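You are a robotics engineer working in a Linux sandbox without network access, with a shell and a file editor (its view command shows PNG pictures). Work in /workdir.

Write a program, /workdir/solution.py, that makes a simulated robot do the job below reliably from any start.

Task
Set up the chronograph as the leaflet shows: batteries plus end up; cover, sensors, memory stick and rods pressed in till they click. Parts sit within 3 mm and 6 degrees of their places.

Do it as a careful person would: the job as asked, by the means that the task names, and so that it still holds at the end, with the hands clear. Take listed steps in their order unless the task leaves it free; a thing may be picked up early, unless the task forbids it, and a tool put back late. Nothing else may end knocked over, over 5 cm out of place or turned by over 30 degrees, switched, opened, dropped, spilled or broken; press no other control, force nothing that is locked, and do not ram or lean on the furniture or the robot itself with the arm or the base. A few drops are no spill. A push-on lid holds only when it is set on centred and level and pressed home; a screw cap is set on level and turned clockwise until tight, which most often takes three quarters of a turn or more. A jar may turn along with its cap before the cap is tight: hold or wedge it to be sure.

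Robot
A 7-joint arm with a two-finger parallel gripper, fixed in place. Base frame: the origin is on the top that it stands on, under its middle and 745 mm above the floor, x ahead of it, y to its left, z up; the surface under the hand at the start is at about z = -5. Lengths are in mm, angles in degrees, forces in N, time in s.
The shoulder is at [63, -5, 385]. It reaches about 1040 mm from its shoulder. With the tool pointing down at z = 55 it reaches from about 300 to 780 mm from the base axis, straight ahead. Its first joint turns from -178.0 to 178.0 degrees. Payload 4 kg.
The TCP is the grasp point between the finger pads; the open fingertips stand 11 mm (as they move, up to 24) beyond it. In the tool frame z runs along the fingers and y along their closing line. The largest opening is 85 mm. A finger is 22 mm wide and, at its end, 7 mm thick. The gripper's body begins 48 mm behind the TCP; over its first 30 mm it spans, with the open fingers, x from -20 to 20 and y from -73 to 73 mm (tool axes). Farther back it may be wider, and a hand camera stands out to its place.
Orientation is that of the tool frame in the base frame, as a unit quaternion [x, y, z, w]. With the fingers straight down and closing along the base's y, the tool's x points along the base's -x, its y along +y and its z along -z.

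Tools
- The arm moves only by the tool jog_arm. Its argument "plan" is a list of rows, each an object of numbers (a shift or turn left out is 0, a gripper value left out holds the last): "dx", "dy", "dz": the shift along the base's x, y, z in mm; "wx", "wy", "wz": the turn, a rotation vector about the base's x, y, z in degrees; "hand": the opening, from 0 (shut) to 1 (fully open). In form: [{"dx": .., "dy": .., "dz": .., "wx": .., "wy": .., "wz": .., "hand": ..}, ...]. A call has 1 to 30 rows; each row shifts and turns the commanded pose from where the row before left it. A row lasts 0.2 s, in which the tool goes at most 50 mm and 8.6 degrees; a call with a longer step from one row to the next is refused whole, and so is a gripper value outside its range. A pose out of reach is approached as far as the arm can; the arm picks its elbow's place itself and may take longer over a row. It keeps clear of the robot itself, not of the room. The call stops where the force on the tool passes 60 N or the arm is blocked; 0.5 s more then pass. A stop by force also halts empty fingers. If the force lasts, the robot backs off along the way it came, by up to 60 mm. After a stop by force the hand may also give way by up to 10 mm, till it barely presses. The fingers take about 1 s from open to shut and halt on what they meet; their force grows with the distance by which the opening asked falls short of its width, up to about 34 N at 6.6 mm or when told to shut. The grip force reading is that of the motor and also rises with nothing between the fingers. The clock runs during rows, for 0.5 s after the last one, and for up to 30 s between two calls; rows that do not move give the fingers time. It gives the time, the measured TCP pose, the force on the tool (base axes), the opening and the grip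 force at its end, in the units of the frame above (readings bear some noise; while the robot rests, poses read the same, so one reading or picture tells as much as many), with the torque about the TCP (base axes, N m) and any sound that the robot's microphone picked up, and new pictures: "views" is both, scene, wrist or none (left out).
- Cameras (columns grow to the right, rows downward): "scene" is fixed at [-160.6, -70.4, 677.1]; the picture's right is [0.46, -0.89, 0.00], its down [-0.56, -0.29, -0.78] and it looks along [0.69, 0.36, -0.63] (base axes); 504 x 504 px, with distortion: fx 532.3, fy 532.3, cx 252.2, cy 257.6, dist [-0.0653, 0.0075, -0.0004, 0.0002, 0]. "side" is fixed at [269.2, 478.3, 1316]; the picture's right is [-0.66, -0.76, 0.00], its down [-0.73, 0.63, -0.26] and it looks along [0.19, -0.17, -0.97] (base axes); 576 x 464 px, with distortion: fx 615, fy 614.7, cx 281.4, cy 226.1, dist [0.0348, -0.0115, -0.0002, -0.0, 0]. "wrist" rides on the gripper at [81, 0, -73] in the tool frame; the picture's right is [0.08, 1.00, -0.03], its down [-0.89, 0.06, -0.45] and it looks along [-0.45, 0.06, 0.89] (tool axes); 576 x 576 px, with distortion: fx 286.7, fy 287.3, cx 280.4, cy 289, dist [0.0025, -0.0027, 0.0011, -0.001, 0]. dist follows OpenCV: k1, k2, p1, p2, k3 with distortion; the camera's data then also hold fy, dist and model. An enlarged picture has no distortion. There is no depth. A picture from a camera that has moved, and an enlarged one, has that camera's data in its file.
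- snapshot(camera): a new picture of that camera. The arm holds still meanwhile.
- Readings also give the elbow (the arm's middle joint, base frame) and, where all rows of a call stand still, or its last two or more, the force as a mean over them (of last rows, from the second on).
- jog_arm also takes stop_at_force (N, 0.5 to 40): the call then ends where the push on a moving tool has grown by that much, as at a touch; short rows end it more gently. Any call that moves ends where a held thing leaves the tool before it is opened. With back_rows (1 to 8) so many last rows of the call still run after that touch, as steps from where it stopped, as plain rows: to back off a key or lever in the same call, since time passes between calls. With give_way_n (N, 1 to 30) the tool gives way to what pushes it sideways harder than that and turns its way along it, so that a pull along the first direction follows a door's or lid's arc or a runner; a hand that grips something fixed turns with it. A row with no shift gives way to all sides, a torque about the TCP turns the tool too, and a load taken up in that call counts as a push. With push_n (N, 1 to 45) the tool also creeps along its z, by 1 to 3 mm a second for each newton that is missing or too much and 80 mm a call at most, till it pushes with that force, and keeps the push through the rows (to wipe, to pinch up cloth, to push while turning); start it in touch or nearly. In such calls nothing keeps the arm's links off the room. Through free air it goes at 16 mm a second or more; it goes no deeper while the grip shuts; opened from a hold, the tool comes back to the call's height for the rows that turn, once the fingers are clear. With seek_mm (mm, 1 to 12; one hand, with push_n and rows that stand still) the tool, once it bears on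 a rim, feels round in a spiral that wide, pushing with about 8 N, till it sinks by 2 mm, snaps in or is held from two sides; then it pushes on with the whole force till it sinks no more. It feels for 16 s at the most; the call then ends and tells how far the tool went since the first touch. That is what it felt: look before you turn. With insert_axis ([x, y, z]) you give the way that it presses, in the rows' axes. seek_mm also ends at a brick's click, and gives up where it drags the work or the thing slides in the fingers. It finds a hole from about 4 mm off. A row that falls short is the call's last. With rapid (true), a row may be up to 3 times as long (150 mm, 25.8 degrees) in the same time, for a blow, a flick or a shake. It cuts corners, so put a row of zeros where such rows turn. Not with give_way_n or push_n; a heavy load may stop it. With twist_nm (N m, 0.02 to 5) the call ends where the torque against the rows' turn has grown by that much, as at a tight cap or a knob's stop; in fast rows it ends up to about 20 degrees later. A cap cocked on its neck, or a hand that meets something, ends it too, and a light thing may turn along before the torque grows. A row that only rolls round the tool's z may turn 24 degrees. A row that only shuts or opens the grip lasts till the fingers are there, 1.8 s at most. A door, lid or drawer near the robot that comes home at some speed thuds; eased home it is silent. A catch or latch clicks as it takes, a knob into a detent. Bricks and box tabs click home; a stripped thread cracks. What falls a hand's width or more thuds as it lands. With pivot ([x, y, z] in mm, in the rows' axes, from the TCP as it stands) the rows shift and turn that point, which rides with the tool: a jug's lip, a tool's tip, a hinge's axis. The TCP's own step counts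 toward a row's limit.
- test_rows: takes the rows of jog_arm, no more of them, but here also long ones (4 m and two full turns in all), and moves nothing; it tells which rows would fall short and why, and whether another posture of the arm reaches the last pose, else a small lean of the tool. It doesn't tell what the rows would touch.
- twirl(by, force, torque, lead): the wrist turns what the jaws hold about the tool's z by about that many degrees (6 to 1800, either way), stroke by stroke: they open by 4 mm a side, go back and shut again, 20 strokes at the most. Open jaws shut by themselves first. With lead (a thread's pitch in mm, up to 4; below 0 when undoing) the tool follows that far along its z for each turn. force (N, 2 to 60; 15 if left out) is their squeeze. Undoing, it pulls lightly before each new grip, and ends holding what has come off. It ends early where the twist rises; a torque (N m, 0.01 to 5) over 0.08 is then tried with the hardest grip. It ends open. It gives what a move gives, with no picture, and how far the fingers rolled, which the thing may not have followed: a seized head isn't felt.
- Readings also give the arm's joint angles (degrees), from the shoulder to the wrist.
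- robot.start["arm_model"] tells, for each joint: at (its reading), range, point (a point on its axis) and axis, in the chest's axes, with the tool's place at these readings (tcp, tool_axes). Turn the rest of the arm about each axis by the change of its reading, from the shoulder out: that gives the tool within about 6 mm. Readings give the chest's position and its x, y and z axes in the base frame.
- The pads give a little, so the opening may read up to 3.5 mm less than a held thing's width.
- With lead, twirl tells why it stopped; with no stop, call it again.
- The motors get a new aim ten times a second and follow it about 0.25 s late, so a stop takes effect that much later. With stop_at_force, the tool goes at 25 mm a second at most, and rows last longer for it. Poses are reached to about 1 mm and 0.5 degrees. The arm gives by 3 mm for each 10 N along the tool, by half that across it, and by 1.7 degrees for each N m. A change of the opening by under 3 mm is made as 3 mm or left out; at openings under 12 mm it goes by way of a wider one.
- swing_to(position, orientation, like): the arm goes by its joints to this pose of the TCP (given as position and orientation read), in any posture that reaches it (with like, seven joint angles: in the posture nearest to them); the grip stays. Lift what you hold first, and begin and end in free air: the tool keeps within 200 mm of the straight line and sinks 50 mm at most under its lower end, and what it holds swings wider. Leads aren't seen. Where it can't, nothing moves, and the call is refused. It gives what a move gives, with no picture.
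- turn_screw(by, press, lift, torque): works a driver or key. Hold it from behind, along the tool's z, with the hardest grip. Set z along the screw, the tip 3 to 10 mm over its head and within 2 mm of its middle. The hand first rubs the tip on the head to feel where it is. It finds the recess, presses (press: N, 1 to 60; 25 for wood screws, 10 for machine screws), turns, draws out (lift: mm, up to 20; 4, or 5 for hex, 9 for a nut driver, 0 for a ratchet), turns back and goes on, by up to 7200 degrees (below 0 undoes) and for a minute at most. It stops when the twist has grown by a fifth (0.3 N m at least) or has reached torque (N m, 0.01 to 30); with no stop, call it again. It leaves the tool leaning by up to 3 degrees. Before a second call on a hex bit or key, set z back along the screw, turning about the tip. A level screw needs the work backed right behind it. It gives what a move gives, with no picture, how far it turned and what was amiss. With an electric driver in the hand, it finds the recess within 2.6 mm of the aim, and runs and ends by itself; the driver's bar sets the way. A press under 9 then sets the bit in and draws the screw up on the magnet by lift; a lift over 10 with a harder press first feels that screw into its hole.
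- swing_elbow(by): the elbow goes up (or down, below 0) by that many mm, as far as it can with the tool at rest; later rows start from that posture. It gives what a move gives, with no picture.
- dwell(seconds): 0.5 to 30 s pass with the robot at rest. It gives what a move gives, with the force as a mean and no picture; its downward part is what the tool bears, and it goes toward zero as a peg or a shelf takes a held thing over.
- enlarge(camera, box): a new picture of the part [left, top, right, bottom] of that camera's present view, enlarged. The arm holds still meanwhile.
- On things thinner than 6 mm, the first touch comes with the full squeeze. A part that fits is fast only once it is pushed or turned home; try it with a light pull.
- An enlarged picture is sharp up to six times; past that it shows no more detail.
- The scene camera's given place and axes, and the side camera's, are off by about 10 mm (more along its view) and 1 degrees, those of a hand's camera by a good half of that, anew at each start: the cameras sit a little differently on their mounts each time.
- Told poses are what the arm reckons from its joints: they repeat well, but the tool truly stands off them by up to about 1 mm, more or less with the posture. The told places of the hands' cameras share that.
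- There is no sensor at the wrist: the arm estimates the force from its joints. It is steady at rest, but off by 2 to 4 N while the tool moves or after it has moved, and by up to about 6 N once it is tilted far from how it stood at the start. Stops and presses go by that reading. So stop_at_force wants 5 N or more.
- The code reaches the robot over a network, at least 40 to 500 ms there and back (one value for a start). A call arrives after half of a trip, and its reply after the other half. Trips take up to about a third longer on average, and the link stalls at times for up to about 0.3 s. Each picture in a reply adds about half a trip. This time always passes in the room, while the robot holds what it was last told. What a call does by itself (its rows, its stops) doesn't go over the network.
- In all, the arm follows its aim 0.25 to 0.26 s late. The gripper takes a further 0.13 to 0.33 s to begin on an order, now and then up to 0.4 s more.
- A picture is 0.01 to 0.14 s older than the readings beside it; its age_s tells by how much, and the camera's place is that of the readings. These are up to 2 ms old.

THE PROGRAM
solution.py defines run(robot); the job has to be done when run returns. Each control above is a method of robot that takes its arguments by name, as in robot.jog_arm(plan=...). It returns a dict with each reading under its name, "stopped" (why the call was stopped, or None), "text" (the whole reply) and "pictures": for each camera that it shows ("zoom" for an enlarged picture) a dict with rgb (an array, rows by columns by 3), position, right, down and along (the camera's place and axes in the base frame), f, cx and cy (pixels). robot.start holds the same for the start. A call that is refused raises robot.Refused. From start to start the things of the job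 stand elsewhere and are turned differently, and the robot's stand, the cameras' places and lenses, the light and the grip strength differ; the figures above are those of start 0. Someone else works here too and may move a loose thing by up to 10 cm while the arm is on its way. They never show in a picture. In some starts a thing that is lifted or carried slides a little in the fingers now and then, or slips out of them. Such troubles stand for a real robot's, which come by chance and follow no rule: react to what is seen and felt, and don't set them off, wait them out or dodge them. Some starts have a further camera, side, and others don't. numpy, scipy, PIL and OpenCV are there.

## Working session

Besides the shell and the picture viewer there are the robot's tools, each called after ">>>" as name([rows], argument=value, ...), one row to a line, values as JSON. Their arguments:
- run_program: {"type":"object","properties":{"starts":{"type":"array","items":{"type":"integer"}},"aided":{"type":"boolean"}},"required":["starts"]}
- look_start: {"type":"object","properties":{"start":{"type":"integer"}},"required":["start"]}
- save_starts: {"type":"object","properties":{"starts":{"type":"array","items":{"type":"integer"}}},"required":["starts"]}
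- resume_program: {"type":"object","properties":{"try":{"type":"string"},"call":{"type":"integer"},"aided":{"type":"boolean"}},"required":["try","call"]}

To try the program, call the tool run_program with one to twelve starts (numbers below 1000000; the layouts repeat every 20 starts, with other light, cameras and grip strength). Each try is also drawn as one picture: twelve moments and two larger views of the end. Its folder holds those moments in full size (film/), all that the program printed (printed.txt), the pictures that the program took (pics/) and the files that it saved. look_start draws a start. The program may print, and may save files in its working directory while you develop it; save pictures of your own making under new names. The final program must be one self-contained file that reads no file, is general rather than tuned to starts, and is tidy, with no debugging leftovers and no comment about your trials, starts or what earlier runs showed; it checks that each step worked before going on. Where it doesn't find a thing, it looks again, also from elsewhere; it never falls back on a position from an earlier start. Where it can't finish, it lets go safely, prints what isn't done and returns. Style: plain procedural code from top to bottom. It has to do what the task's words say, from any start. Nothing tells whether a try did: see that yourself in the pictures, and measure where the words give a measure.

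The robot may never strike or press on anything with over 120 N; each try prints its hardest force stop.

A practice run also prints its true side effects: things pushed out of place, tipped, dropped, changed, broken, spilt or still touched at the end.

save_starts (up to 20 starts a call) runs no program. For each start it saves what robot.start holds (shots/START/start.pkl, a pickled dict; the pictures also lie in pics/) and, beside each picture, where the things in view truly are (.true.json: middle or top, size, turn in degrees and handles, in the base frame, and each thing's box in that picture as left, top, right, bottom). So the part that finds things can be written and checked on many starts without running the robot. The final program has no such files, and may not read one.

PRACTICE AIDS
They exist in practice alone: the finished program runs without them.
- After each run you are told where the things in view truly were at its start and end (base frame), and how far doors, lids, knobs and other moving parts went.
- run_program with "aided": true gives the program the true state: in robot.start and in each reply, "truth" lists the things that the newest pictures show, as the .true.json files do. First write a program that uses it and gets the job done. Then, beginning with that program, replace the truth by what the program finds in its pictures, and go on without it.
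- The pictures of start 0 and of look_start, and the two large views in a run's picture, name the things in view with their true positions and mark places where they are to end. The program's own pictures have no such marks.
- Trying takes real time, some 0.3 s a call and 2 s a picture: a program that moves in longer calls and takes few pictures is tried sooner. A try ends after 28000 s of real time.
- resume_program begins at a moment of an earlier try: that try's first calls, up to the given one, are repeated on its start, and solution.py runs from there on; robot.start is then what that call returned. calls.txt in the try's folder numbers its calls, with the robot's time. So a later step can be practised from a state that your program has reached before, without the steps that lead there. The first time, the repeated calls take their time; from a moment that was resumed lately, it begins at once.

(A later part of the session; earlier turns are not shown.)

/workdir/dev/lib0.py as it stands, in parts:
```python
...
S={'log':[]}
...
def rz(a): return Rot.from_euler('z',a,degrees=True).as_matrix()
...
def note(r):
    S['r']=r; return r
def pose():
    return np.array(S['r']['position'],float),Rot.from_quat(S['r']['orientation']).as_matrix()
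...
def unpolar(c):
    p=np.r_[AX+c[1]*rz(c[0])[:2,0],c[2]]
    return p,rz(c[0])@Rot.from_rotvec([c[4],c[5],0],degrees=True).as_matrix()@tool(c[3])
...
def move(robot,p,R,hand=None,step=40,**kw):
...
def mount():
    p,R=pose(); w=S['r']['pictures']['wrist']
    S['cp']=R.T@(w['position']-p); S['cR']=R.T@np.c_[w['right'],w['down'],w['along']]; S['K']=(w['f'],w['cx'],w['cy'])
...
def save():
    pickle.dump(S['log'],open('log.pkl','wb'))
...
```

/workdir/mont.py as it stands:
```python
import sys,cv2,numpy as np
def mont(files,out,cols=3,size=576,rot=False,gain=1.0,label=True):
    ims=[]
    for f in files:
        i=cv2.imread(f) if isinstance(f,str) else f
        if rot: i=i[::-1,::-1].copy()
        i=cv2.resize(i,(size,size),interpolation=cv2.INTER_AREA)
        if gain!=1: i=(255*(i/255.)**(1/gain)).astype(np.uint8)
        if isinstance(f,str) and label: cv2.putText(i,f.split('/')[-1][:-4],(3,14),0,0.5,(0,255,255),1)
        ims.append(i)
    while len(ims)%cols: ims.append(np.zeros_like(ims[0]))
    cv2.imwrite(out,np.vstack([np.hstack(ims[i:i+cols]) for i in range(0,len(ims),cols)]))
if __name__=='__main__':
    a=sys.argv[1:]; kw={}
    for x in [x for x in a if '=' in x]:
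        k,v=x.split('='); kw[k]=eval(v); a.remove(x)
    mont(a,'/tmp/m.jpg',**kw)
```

>>> run_program(starts=[0], aided=true)

```text
start 0: the program ran to its end; ended at 81 s after 76 calls; force stops 0; side effects: none; picture: runs/004_start0/film.png
truly, at the start (base frame, mm): chronograph base middle [267.0, 292.0, 14.0], turned 176.0 degrees; battery middle [706.0, 165.0, 19.0], turned 74.0 degrees; battery middle [349.0, 390.0, 19.0], turned -4.0 degrees; battery middle [609.0, 463.0, 19.0], turned 88.0 degrees; light screen middle [467.0, 222.0, 1.0], turned -15.0 degrees; light screen middle [540.0, 292.0, 1.0], turned 18.0 degrees; green sensor middle [551.0, 439.0, 9.0], turned -145.0 degrees; red sensor middle [657.0, 488.0, 9.0], turned -161.0 degrees; battery cover middle [323.0, 121.0, 10.0], turned -31.0 degrees; memory stick middle [708.0, 260.0, 28.0], turned -170.0 degrees; screen rod middle [656.0, 247.0, 69.0], turned -86.0 degrees; screen rod middle [643.0, 299.0, 69.0], turned 61.0 degrees; screen rod middle [630.0, 351.0, 69.0], turned 41.0 degrees; screen rod middle [617.0, 402.0, 69.0], turned 86.0 degrees; chronograph leaflet middle [382.0, 567.0, 124.0], turned 4.0 degrees; chronograph parts block middle [663.0, 331.0, 6.0], turned 14.0 degrees
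truly, at the end (base frame, mm): chronograph base middle [267.0, 292.0, 14.0], turned 176.0 degrees; battery middle [706.0, 165.0, 19.0], turned 74.0 degrees; battery middle [349.0, 390.0, 19.0], turned -4.0 degrees; battery middle [609.0, 463.0, 19.0], turned 88.0 degrees; light screen middle [467.0, 222.0, 1.0], turned -15.0 degrees; light screen middle [540.0, 292.0, 1.0], turned 18.0 degrees; green sensor middle [551.0, 439.0, 9.0], turned -145.0 degrees; red sensor middle [657.0, 488.0, 9.0], turned -161.0 degrees; battery cover middle [323.0, 121.0, 10.0], turned -31.0 degrees; memory stick middle [708.0, 260.0, 28.0], turned -170.0 degrees; screen rod middle [656.0, 247.0, 69.0], turned -86.0 degrees; screen rod middle [643.0, 299.0, 69.0], turned 61.0 degrees; screen rod middle [630.0, 351.0, 69.0], turned 41.0 degrees; screen rod middle [617.0, 402.0, 69.0], turned 86.0 degrees; chronograph parts block middle [663.0, 331.0, 6.0], turned 14.0 degrees
truly, parts that move: blind slat turns from -2 (shut) to 82 (open) degrees: 0 at the start, 0 to 0 on the way, 0 at the end
 [92.4, 31.0, 49.5, 113.7, -20.4, 54.3, -122.3] [-0.5, -1.3, 2.4]
at [226.9, 296.8, 226.1] err [ 0.7  0.1 -0.9] [ 0.   -0.15 -0.12] [82.5, 21.3, -2.1, 129.0, 46.5, 38.7, -127.7] [-0.6, -1.2, 1.5]
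at [261.5, 251.1, 197.6] err [-0.8 -0.1  0.6] [0.34 0.04 0.18] [-1.0, 26.3, -40.8, 144.2, 67.9, -3.8, -16.4] [-2.7, 0.4, 1.8]
at [268.2, 328.8, 197.6] err [ 0.4  0.  -0.4] [-0.08 -0.08 -0.13] [22.0, 40.1, -53.1, 113.1, 43.1, 49.1, -13.2] [-0.3, -1.3, 1.4]
at [287.4, 289.3, 229.8] err [ 0.5  0.5 -0.4] [ 0.03 -0.19  0.27] [-2.0, 64.7, -84.9, 103.2, 46.2, 76.5, 82.6] [-3.1, -0.1, -1.2]
at [299.6, 157.1, 237.6] err [-0.1 -0.6  0. ] [ 0.23 -0.1  -0.07] [-27.9, 39.9, -82.3, 128.0, 45.4, 53.1, 38.2] [-1.0, 0.5, -0.8]
at [359.5, 144.2, 238.2] err [-0.2 -0.1  0.6] [-0.09  0.23 -0.06] [-15.8, 23.9, -52.9, 124.7, 31.0, 39.6, -27.8] [-0.5, 1.1, 0.2]
at [325.8, 119.5, 241.8] err [-0.4  0.4  0.2] [-0.26 -0.23  0.2 ] [20.2, 16.4, -23.9, 128.0, 31.2, 45.0, -127.1] [-1.6, -1.2, 0.3]
at [490.5, 184.8, 228.7] err [ 0.2 -0.5  0.1] [ 0.2   0.38 -0.07] [9.7, 35.4, -25.3, 96.7, 23.9, 53.3, -105.8] [-4.8, -2.3, 0.7]
at [425.5, 224.7, 228.7] err [-0.5  0.9 -0.3] [ 0.22 -0.24  0.05] [28.0, 23.7, -20.7, 126.2, 67.8, 28.7, -106.1] [-3.0, -0.9, 1.8]
at [465.9, 285.0, 223.6] err [ 0.7 -0.1 -0.3] [-0.08  0.08 -0.08] [1.4, 53.2, -63.5, 90.2, 50.1, 69.1, 15.0] [-2.0, 0.2, 0.8]
at [556.2, 397.5, 237.0] err [-0.2 -0.8  0. ] [-0.07 -0.12 -0.12] [-1.5, 68.1, -74.0, 70.8, 47.5, 62.5, 40.3] [-1.3, 1.1, 0.0]
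at [541.2, 377.2, 231.8] err [-0.6  0.6 -0.1] [-0.07  0.09 -0.14] [30.1, 51.0, -17.9, 61.8, 14.9, 69.4, -147.0] [0.1, 0.1, 0.7]
at [574.3, 440.3, 239.8] err [-0.1 -0.5  0.3] [0.   0.02 0.  ] [30.9, 57.5, -34.5, 53.0, 38.5, 71.6, -61.2] [-2.0, -2.1, 0.0]
at [429.9, 378.2, 235.7] err [-0.4  0.7  0.1] [0.27 0.04 0.22] [21.6, 47.5, -40.9, 79.0, 26.7, 66.4, -74.2] [0.2, -0.3, 0.6]
at [362.3, 328.2, 241.9] err [ 0.6 -0.  -0. ] [-0.25  0.06 -0.18] [32.4, 31.3, -21.8, 99.9, 14.3, 51.8, -140.5] [-1.9, -0.3, 1.2]
at [659.1, 112.2, 242.7] err [ 0.1 -0.5 -0.6] [ 0.11 -0.06  0.02] [-12.3, 48.8, -26.2, 71.0, 0.0, 58.0, -104.6] [-3.0, -0.7, 1.1]
at [737.4, 142.9, 253.5] err [-8.7 -3.1 -1.5] [ 0.4  -0.38 -3.25] [4.9, 75.8, -25.0, 3.6, 9.7, 105.3, -73.0] [-2.3, 1.9, 0.6]
at [687.5, 254.0, 290.6] err [0.1 0.6 0.7] [ 0.09 -0.07 -0.2 ] [20.1, 49.5, -16.5, 55.2, 25.9, 68.3, -58.1] [-1.5, 0.1, -0.7]
at [680.2, 258.6, 291.0] err [0.9 0.4 1.1] [-0.23 -0.12  0.05] [2.8, 61.9, -49.4, 39.8, 28.2, 84.1, 69.0] [-4.8, 1.3, 0.4]
```

```bash
cd /workdir; ls runs/004_start0; python3 -c "
import pickle,cv2
from mont import mont
L=pickle.load(open('runs/004_start0/log.pkl','rb'))
print([(i,l['tag']) for i,l in enumerate(L)][28:])
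g=lambda ii:[L[i]['pic']['rgb'][:,:,::-1] for i in ii]
mont(g([0,1,2,3,4,5,6,7]),'/tmp/m.jpg',cols=4,size=450,gain=1.3)
mont(g(range(30,42)),'/tmp/m2.jpg',cols=4,size=450,gain=1.5)
mont(g(range(42,53)),'/tmp/m3.jpg',cols=4,size=450,gain=1.5)
"
```

```text
calls.txt
film
film.png
log.pkl
pics
printed.txt
solution.py
[(28, 'base'), (29, 'base'), (30, 'battery cover'), (31, 'battery cover'), (32, 'battery cover'), (33, 'light screen'), (34, 'light screen'), (35, 'light screen'), (36, 'green sensor'), (37, 'green sensor'), (38, 'green sensor'), (39, 'battery'), (40, 'battery'), (41, 'stick'), (42, 'rod'), (43, 'block'), (44, 'stick'), (45, 'rod'), (46, 'block'), (47, 'stick'), (48, 'rod'), (49, 'block'), (50, 'stick'), (51, 'rod'), (52, 'block')]
```

View /tmp/m.jpg

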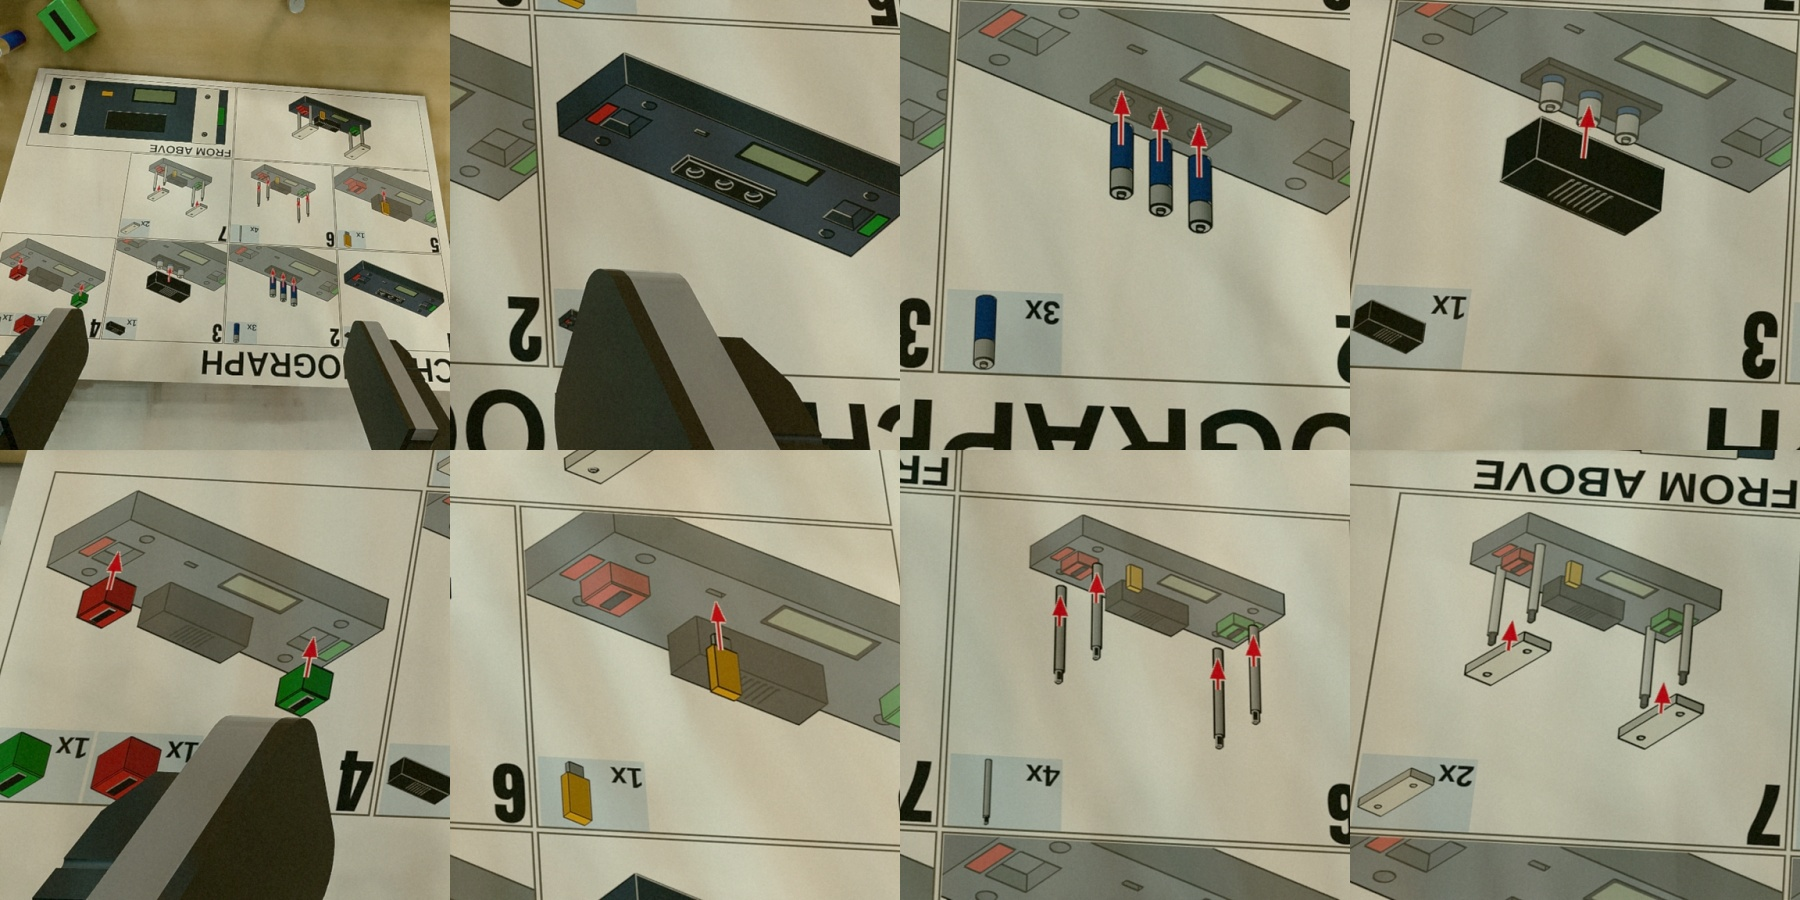

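View /tmp/m2.jpg

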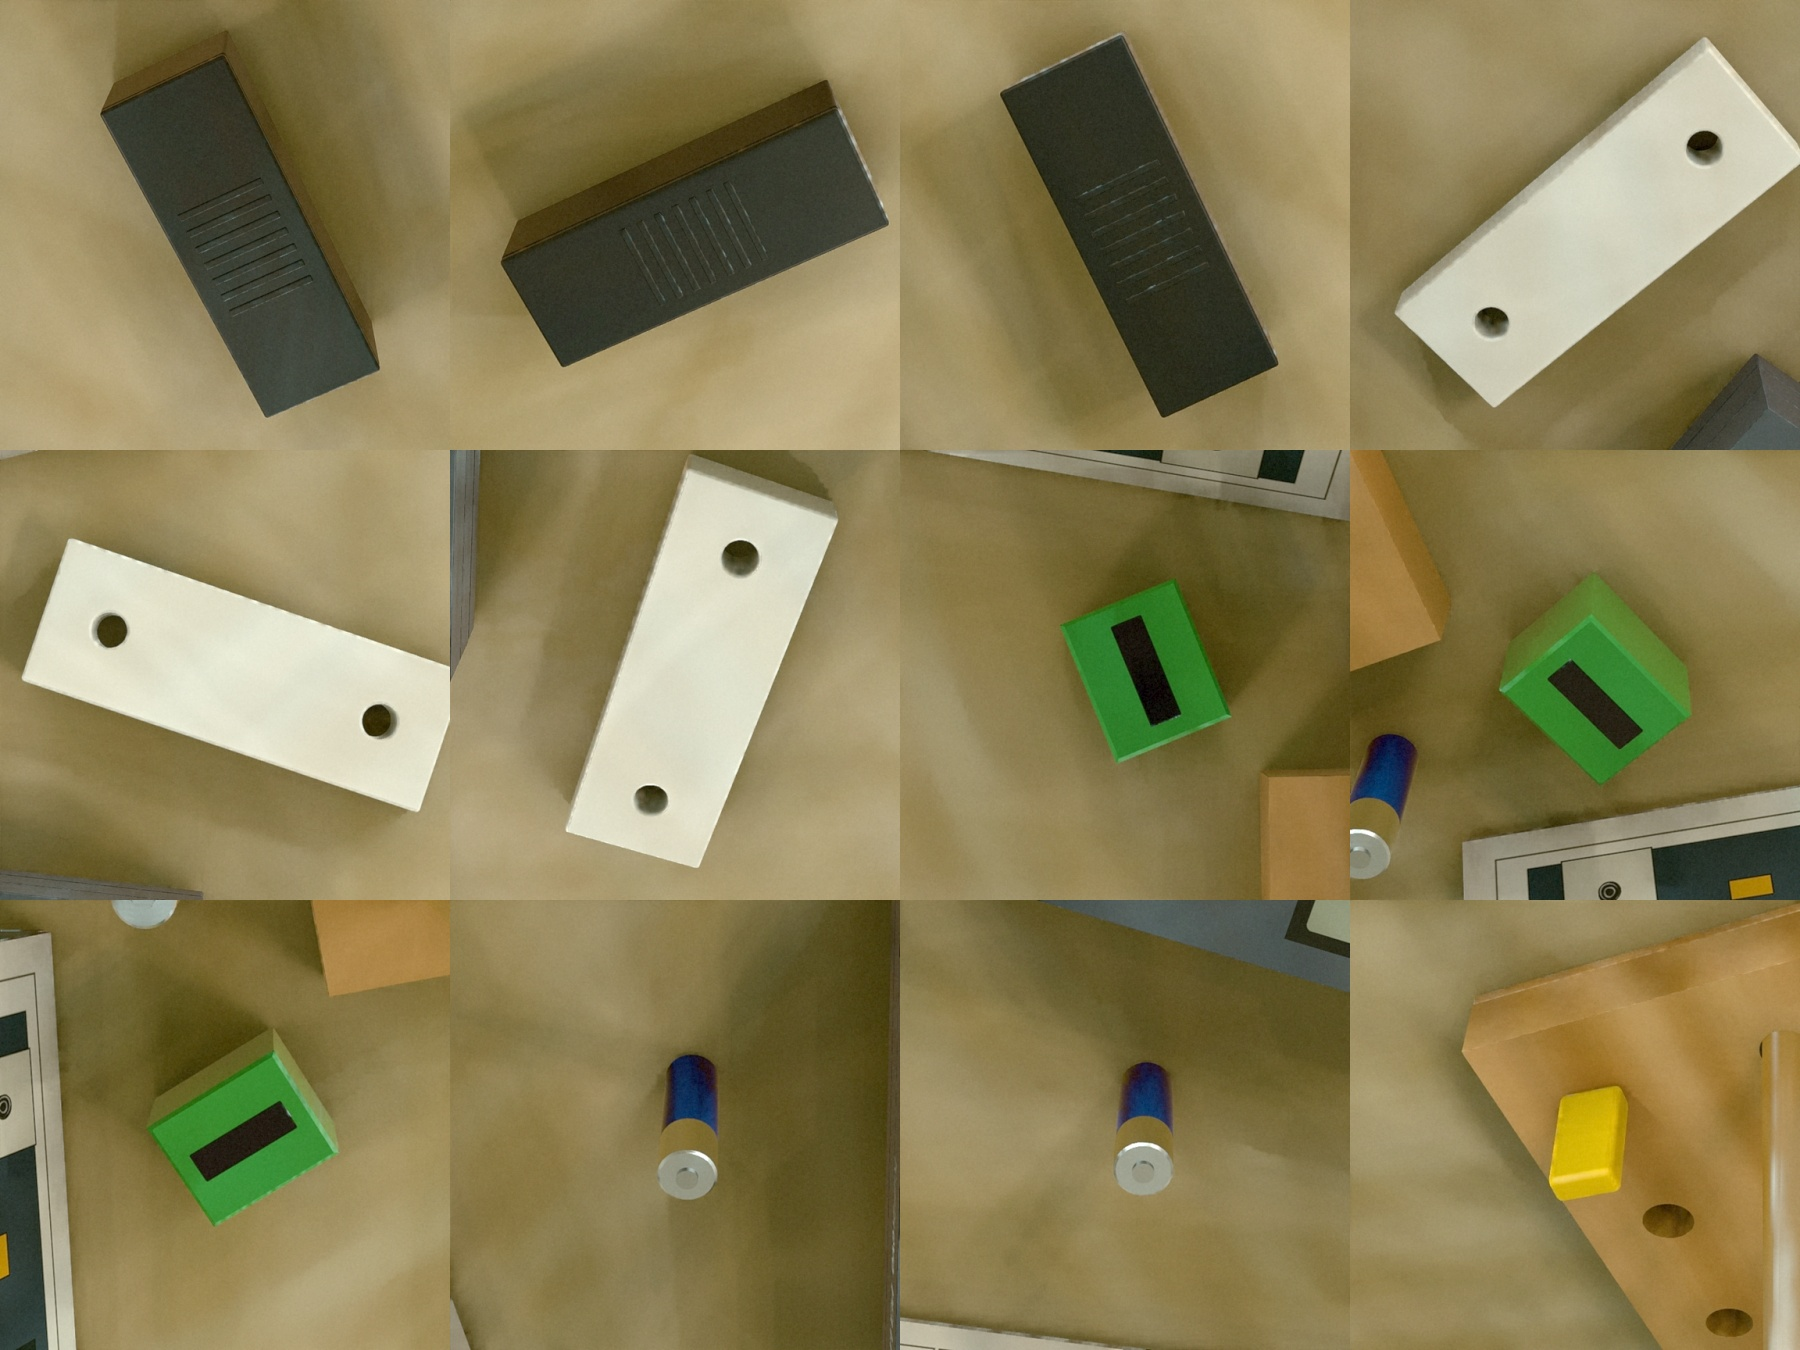

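View /tmp/m3.jpg

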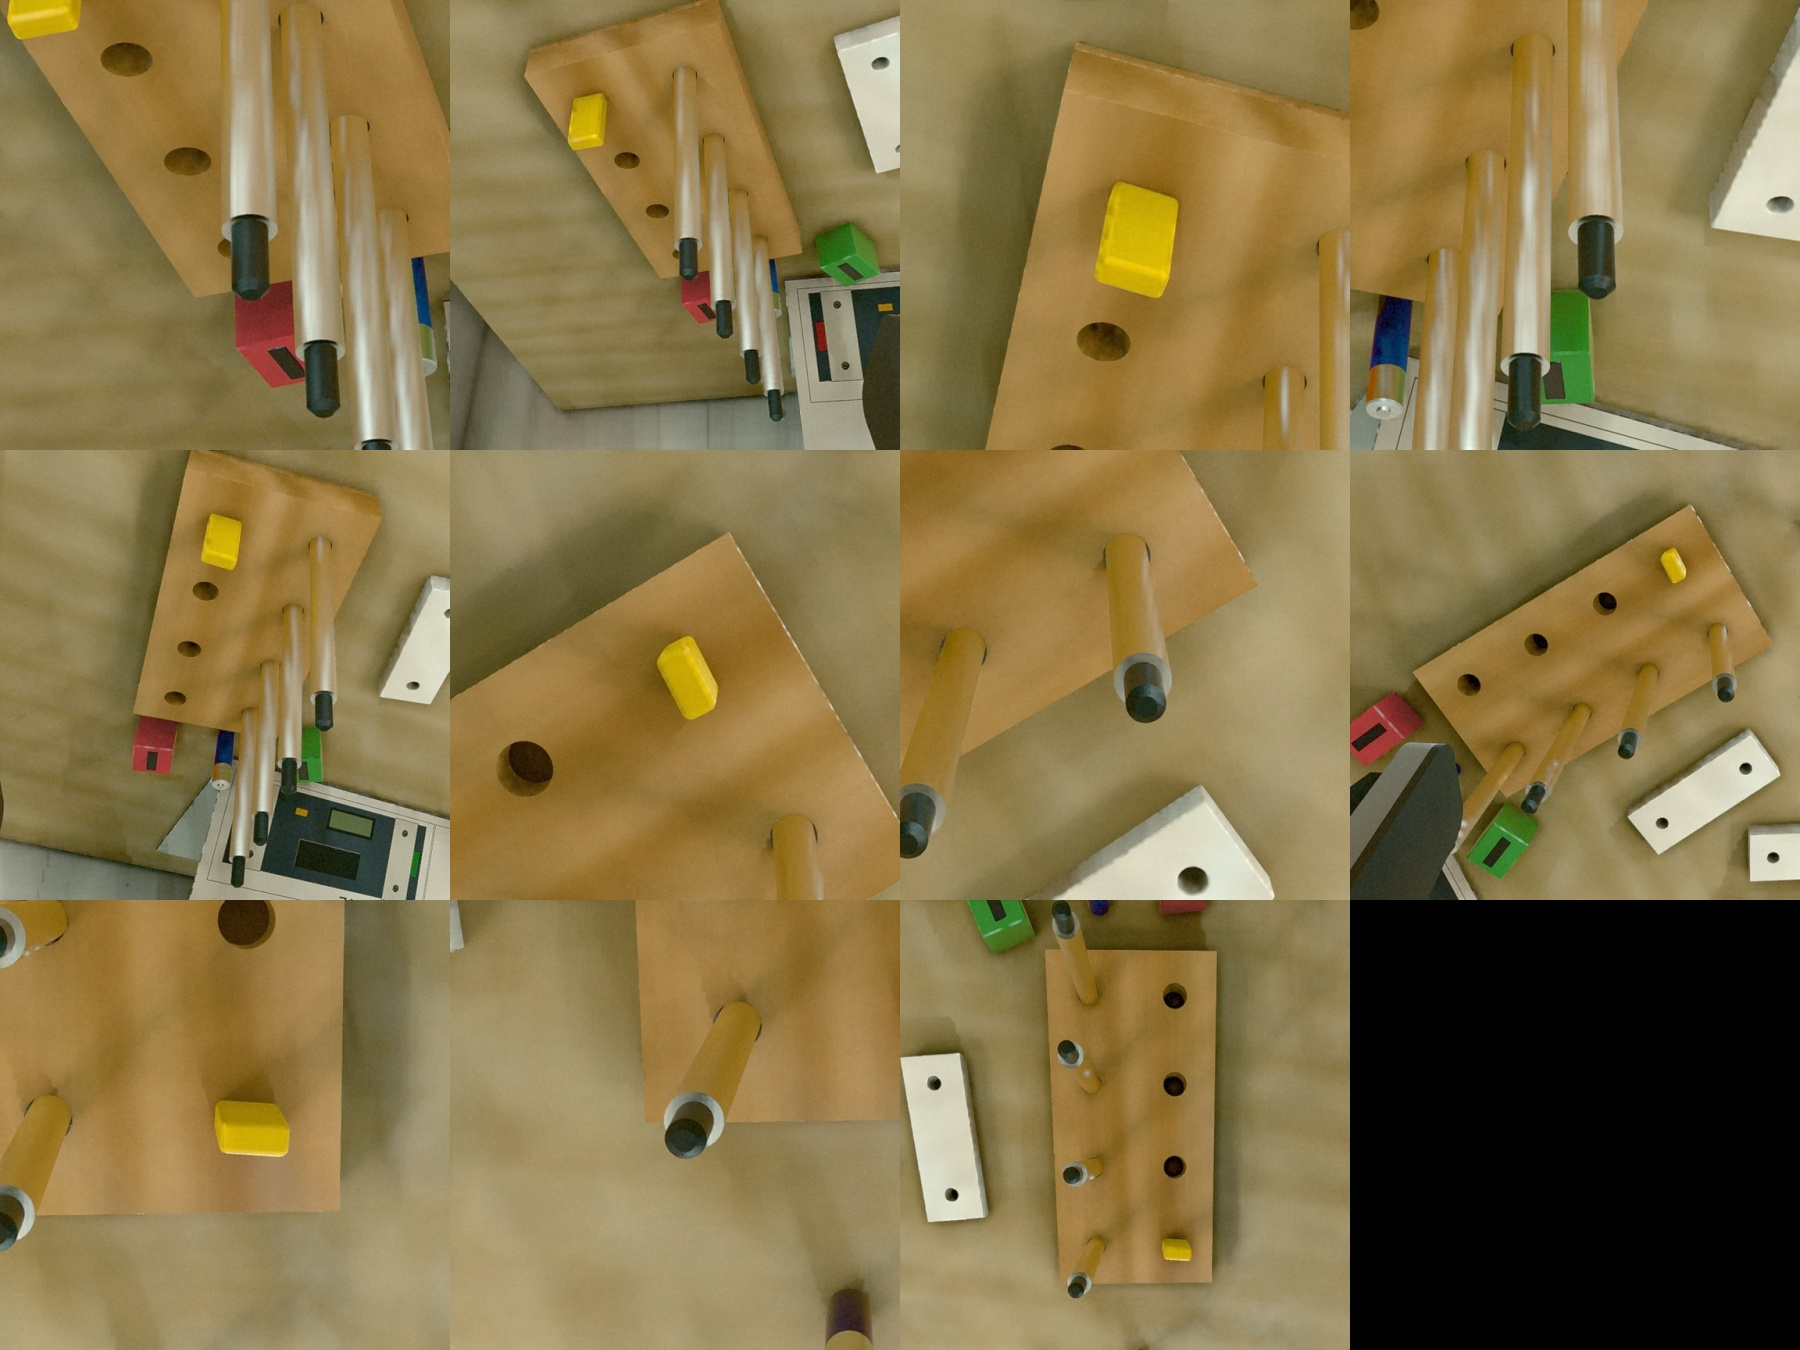

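```bash
cd /workdir; cat > dev/geo1.py <<'E'
import pickle,cv2,numpy as np,sys
sys.path.insert(0,'dev')
from lib0 import *
L=pickle.load(open('runs/004_start0/log.pkl','rb'))
def proj(pic,P):
    c=(P-pic['position'])@np.c_[pic['right'],pic['down'],pic['along']]
    return np.stack([pic['f']*c[...,0]/c[...,2]+pic['cx'],pic['f']*c[...,1]/c[...,2]+pic['cy']],-1)
k=5;s=291/300
X,Y=np.meshgrid(np.arange(-160*k,160*k)/k,-np.arange(-65*k,65*k)/k)
P=np.stack([X*s,Y*s,0*X],-1)@rz(176).T+[267,292,28]
o=[]
for i in (18,22):
    uv=proj(L[i]['pic'],P).astype(np.float32)
    im=cv2.remap(L[i]['pic']['rgb'][:,:,::-1],uv[...,0],uv[...,1],cv2.INTER_CUBIC)
    im=(255*(im/255.)**0.6).astype(np.uint8)
    for x in range(-150,151,10):
        cv2.line(im,((x+160)*k,0),((x+160)*k,20 if x%50==0 else 8),(0,255,255))
    for y in range(-60,61,10):
        cv2.line(im,(0,(65-y)*k),(20 if y%50==0 else 8,(65-y)*k),(0,255,255))
    o.append(im)
cv2.imwrite('/tmp/m.jpg',np.vstack(o))
from mont import mont
mont([L[i]['pic']['rgb'][:,:,::-1] for i in (11,12,13,23,24,25)],'/tmp/m2.jpg',gain=1.7,size=520)
E
python3 dev/geo1.py
```

```text
(no output)
```

View /tmp/m.jpg

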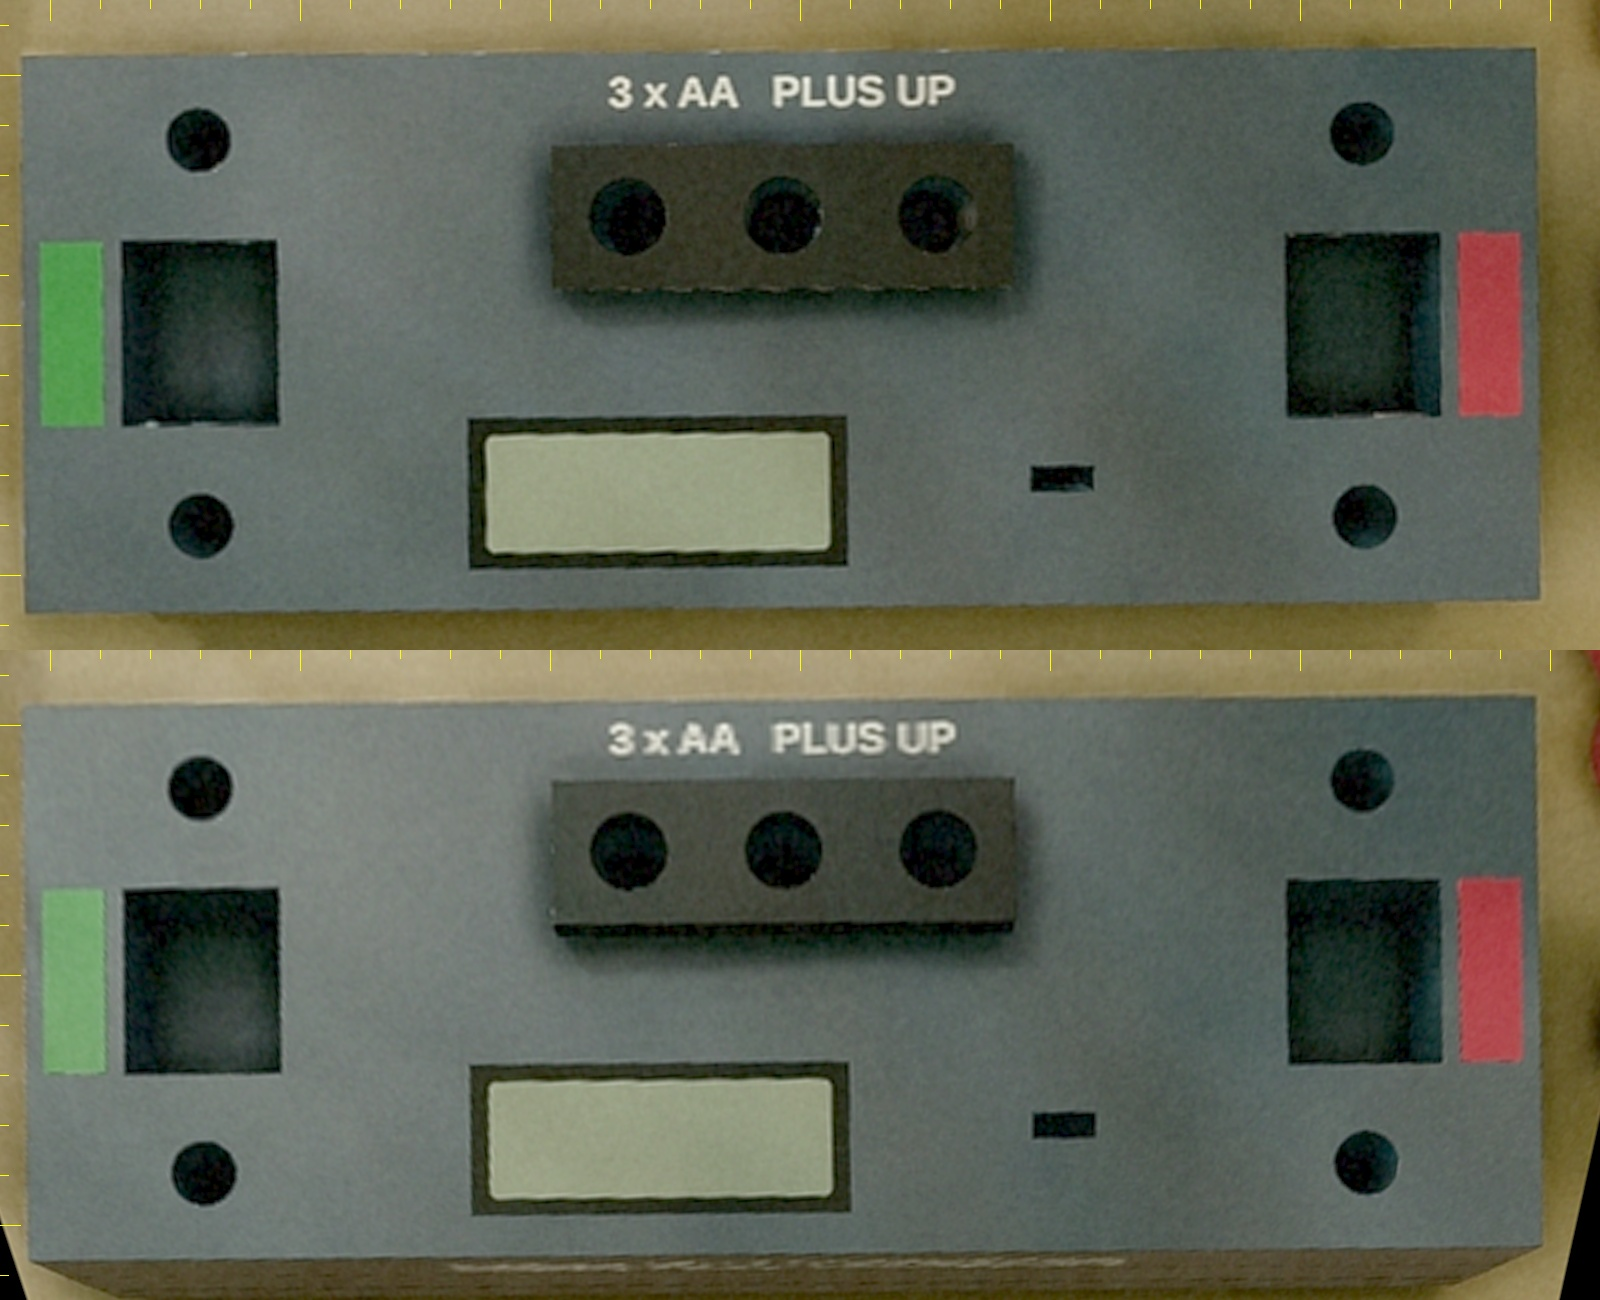

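View /tmp/m2.jpg

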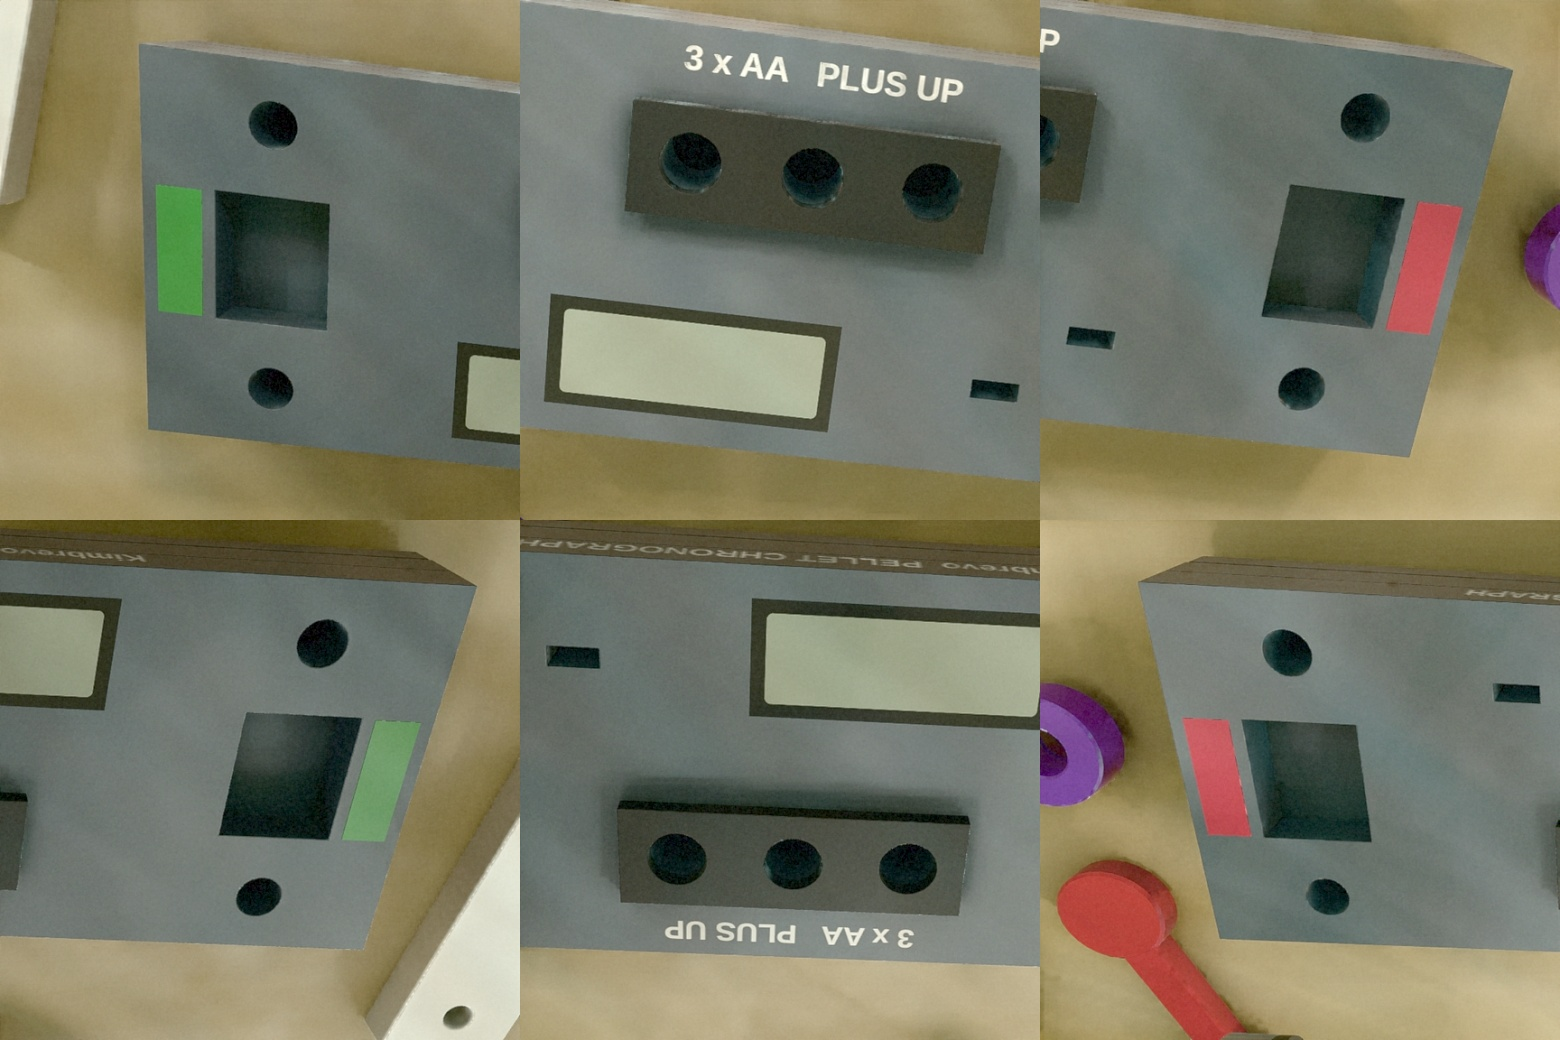

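```bash
cd /workdir; cat > dev/geo2.py <<'E'
import pickle,cv2,numpy as np,sys
sys.path.insert(0,'dev'); sys.path.insert(0,'.')
from lib0 import *
from scipy.optimize import least_squares
from scipy.ndimage import gaussian_filter1d
np.set_printoptions(precision=2,suppress=True,linewidth=160)
L=pickle.load(open('runs/004_start0/log.pkl','rb'))
def proj(pic,P,d):
    A=np.c_[pic['right'],pic['down'],pic['along']]
    c=((P-pic['position'])@A-d[:3])@Rot.from_rotvec(d[3:6],degrees=True).as_matrix()
    return np.stack([pic['f']*c[...,0]/c[...,2]+pic['cx'],pic['f']*c[...,1]/c[...,2]+pic['cy']],-1)
def rect(x,y,z,a,b,n=10):
    t=np.linspace(-.8,.8,n); o=np.ones(n)
    P=np.r_[np.c_[t*a,o*b],np.c_[t*a,-o*b],np.c_[o*a,t*b],np.c_[-o*a,t*b]]/2+[x,y]
    N=np.repeat([[0,1,0],[0,-1,0],[1,0,0],[-1,0,0]],n,0)
    return np.c_[P,np.full(4*n,z),N]
def circ(x,y,z,d,n=24):
    t=np.arange(n)*2*np.pi/n; N=np.c_[np.cos(t),np.sin(t),0*t]
    return np.c_[N*d/2+[x,y,z],N]
def edges(pic,P,N,d,rng,pol):
    t=np.arange(-rng,rng+.01,.1)
    uv=proj(pic,P[:,None]+t[None,:,None]*N[:,None],d).astype(np.float32)
    im=cv2.GaussianBlur(pic['rgb'].astype(np.float32),(0,0),1)
    pr=cv2.remap(im,uv[...,0],uv[...,1],cv2.INTER_LINEAR)
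    g=gaussian_filter1d(pr,2,axis=1,order=1)
    sc=np.where(pol[:,None]==0,np.linalg.norm(g,axis=2),pol[:,None]*g.sum(2))
    k=np.clip(sc.argmax(1),1,len(t)-2); i=np.arange(len(P))
    a,b,c=sc[i,k-1],sc[i,k],sc[i,k+1]
    off=t[k]+.1*np.clip(.5*(a-c)/(a-2*b+c-1e-9),-1,1)
    ok=(uv.min((1,2))>2)&(uv.max((1,2))<573)&(k>1)&(k<len(t)-2)
    q=proj(pic,P+off[:,None]*N,d); T=proj(pic,P+off[:,None]*N+np.cross([0,0,1],N),d)-q
    n=np.c_[T[:,1],-T[:,0]]; n/=np.linalg.norm(n,axis=1)[:,None]
    n/=np.abs(((proj(pic,P+(off[:,None]+1)*N,d)-q)*n).sum(1))[:,None]
    return q,n*ok[:,None]
names='hx hy hd px pa pb lx la lb lz cx cy ca cb cz sx sy sa sb by bx bd bz L W'.split()
g0=np.array([115,38,12.6,115,30.8,36.6,140.5,12.4,36.4,0,-24.5,-32,68.5,24,0,55.5,-30,12.6,5.1,22,30,14.8,6,300,110])
def model(g):
    G=dict(zip(names,g)); G['hx']=115
    parts=[(circ(a*G['hx'],b*G['hy'],0,G['hd']),1) for a in(-1,1) for b in(-1,1)]
    parts+=[(rect(a*G['px'],0,0,G['pa'],G['pb']),1) for a in(-1,1)]+[(rect(a*G['lx'],0,G['lz'],G['la'],G['lb']),0) for a in(-1,1)]
    parts+=[(rect(G['cx'],G['cy'],G['cz'],G['ca'],G['cb']),-1),(rect(G['sx'],G['sy'],0,G['sa'],G['sb'],5),1)]
    parts+=[(circ(a*G['bx'],G['by'],G['bz'],G['bd']),1) for a in(-1,0,1)]+[(rect(0,0,0,G['L'],G['W'],20),0)]
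    return np.vstack([np.c_[p,np.full(len(p),s)] for p,s in parts])
def place(M,b): return (M[:,:3]*b[4])@rz(b[3]).T+b[:3],M[:,3:6]@rz(b[3]).T
if __name__=='__main__':
    V=[l for l in L if l['tag']=='base']; M=model(g0); obs=[]
    for j in range(0,20,4):
        b=np.array([267,292,28,176,.97]); d=np.zeros(6)
        for rng in (7,4,2,1,1):
            P,N=place(M,b); E=[edges(v['pic'],P,N,d,rng,M[:,6]) for v in V[j:j+4]]
            f=lambda d:np.concatenate([((proj(v['pic'],P,d)-q)*n).sum(1) for v,(q,n) in zip(V[j:j+4],E)]+[d*[.01,.01,.01,.1,.1,.1]*(rng**2)])
            r=least_squares(f,d,loss='cauchy',f_scale=rng/8); d=r.x
        print(j,d,np.median(abs(r.fun[r.fun!=0])))
        obs+=E
    def f(x,free):
        P,N=place(model(x[11:36]),x[6:11]); e=x[36:].reshape(5,6)
        return np.concatenate([((proj(v['pic'],P,x[:6]+free*e[i//4])-q)*n).sum(1) for i,(v,(q,n)) in enumerate(zip(V,obs))]+[(e*[.3,.3,.3,2,2,2]).ravel()])
    for free in (0,1):
        r=least_squares(f,np.r_[np.zeros(6),267,292,28,176,.97,g0,np.zeros(30)],args=(free,),loss='cauchy',f_scale=.3,x_scale='jac')
        print(r.x[:6],r.x[6:10],r.x[10],np.median(abs(r.fun[r.fun!=0]))); print({k:round(float(v),2) for k,v in zip(names,r.x[11:36])}); print(r.x[36:].reshape(5,6))
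    P,N=place(model(r.x[11:36]),r.x[6:11])
    for i,(v,(q,n)) in enumerate(zip(V,obs)):
        t=least_squares(lambda t:((proj(v['pic'],P+t,r.x[:6])-q)*n).sum(1),np.zeros(3),loss='cauchy',f_scale=.3).x
        print(i,t,v['pic']['position'],np.array(v['pic']['along'])*1000)
E
time python3 dev/geo2.py
```

```text
0 [-0.13  1.36  2.47  0.14 -0.81  0.34] 0.13734040334983116
4 [-1.74  1.54  2.43  0.19 -0.49  0.4 ] 0.1230907320717656
8 [-2.26  0.56  2.74  0.02 -0.3   0.39] 0.1273222322355862
12 [-0.73 -0.72  2.58 -0.15 -0.56  0.4 ] 0.14766393914904125
16 [-0.45  0.17  2.88 -0.19 -0.65  0.37] 0.12971681945586172
[-1.14  0.2   3.96 -0.11 -0.58  0.28] [266.49 291.79  29.35 176.1 ] 0.9618666156199729 0.10113569191927213
{'hx': 124.79, 'hy': 38.01, 'hd': 12.72, 'px': 114.98, 'pa': 30.9, 'pb': 36.64, 'lx': 140.0, 'la': 12.18, 'lb': 36.16, 'lz': 0.37, 'cx': -24.94, 'cy': -32.08, 'ca': 67.69, 'cb': 23.16, 'cz': 0.22, 'sx': 54.94, 'sy': -30.04, 'sa': 12.64, 'sb': 5.17, 'by': 22.07, 'bx': 30.03, 'bd': 15.08, 'bz': 5.09, 'L': 299.7, 'W': 109.8}
[[0. 0. 0. 0. 0. 0.]
 [0. 0. 0. 0. 0. 0.]
 [0. 0. 0. 0. 0. 0.]
 [0. 0. 0. 0. 0. 0.]
 [0. 0. 0. 0. 0. 0.]]
[   5.24    2.37 -129.35   -0.02   -0.42   -0.38] [267.75 291.06  28.94 176.78] 1.3988289977612602 0.07834577423206412
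{'hx': 12710.58, 'hy': 38.0, 'hd': 12.72, 'px': 114.98, 'pa': 30.9, 'pb': 36.65, 'lx': 139.98, 'la': 12.18, 'lb': 36.15, 'lz': 0.39, 'cx': -24.82, 'cy': -32.07, 'ca': 67.7, 'cb': 23.14, 'cz': 0.3, 'sx': 55.04, 'sy': -30.02, 'sa': 12.62, 'sb': 5.17, 'by': 22.07, 'bx': 30.01, 'bd': 15.05, 'bz': 5.11, 'L': 299.69, 'W': 109.78}
[[ 0.37  0.17 -0.62  0.07 -0.12 -0.04]
 [ 0.35 -0.55 -0.1   0.17  0.01  0.01]
 [-0.59 -0.06 12.88 -0.01  0.06 -0.02]
 [-0.3  -0.19 13.63 -0.06  0.17  0.07]
 [ 0.08  0.89  0.49 -0.09 -0.07 -0.01]]
0 [-0.58  0.37 -0.56] [266.8 209.3 317. ] [ -64.4  287.8 -955.5]
1 [-0.74  0.54 -0.81] [266.8 209.4 317. ] [ -64.5  287.8 -955.5]
2 [-0.65  0.58 -0.43] [266.9 209.4 317. ] [ -64.5  287.8 -955.5]
3 [-0.54  0.47  0.21] [266.9 209.4 317. ] [ -64.4  287.8 -955.5]
4 [-1.94  0.55 -0.13] [267.2 292.2 328.1] [  -9.5  -58.7 -998.2]
5 [-1.91  0.3  -0.67] [267.2 292.3 328.1] [  -9.6  -58.5 -998.3]
6 [-1.89  0.29  0.06] [267.2 292.3 328.2] [  -9.7  -58.3 -998.3]
7 [-1.89  0.32  0.48] [267.2 292.3 328.2] [  -9.7  -58.2 -998.3]
8 [-0.67  0.25 12.89] [266.2 291.4 299.7] [  57.1   -8.3 -998.4]
9 [-0.53 -0.02 12.77] [266.2 291.4 299.6] [  57.1   -8.5 -998.4]
10 [-0.47  0.04 12.94] [266.2 291.4 299.7] [  57.2   -8.6 -998.4]
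11 [-0.52  0.13 13.02] [266.2 291.4 299.7] [  57.3   -8.6 -998.4]
12 [-1.51  6.46 12.11] [275.6 409.8 271.3] [  27.4 -449.6 -892.8]
13 [-1.07  6.09 11.4 ] [275.7 409.7 271.3] [  27.6 -449.4 -892.9]
14 [-1.16  6.14 11.87] [275.7 409.7 271.4] [  27.7 -449.2 -893. ]
15 [-1.08  6.36 12.84] [275.7 409.7 271.4] [  27.8 -449.  -893. ]
16 [-1.78  0.4   0.27] [235.4 294.6 326.6] [ 118.9   51.6 -991.6]
17 [-1.49  0.48 -0.1 ] [235.4 294.5 326.6] [ 119.1   51.5 -991.5]
18 [-1.53  0.54  0.36] [235.4 294.5 326.6] [ 119.3   51.5 -991.5]
19 [-1.56  0.51  0.47] [235.4 294.5 326.6] [ 119.4   51.5 -991.5]
real	0m18.092s
user	0m32.530s
sys	0m0.574s
```

```bash
cd /workdir; cat dev/lib0.py > solution.py; cat >> solution.py <<'E'
def run(robot):
    import time; t0=time.time()
    note(robot.start); mount(); T=robot.start['truth']
    p,R=pose(); move(robot,p+[0,0,80],R)
    for az in (-75,-25,25,75):
        r=move(robot,*unpolar([az,370,450,0,0,-28]))
        r=robot.snapshot(camera='wrist'); p,R=pose()
        S['log'].append(dict(tag='survey',pic=r['pictures']['wrist'],p=p,R=R,truth=r['truth']))
    print(r.keys())
    move(robot,*unpolar([0,330,250,90,0,0]))
    for h in (1,.5,0.2,0):
        r=robot.jog_arm(plan=[{'hand':h}]); print(h,r['gripper_width'],r['grasp_force'],r['time_s'])
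        w=robot.start['pictures']['scene']; p,R=pose()
        c=(p+[0,0,100]-w['position'])@np.c_[w['right'],w['down'],w['along']]; u=w['f']*c[:2]/c[2]+[w['cx'],w['cy']]; k=w['f']*140/c[2]
        z=robot.enlarge(camera='scene',box=[int(x) for x in np.r_[u-k,u+k]])
        S['log'].append(dict(tag='hand',pic=z['pictures']['zoom'],p=p,R=R))
        r=robot.snapshot(camera='wrist')
        S['log'].append(dict(tag='fing',pic=r['pictures']['wrist'],p=p,R=R))
    save(); print(time.time()-t0)
E
```

```text
(no output)
```

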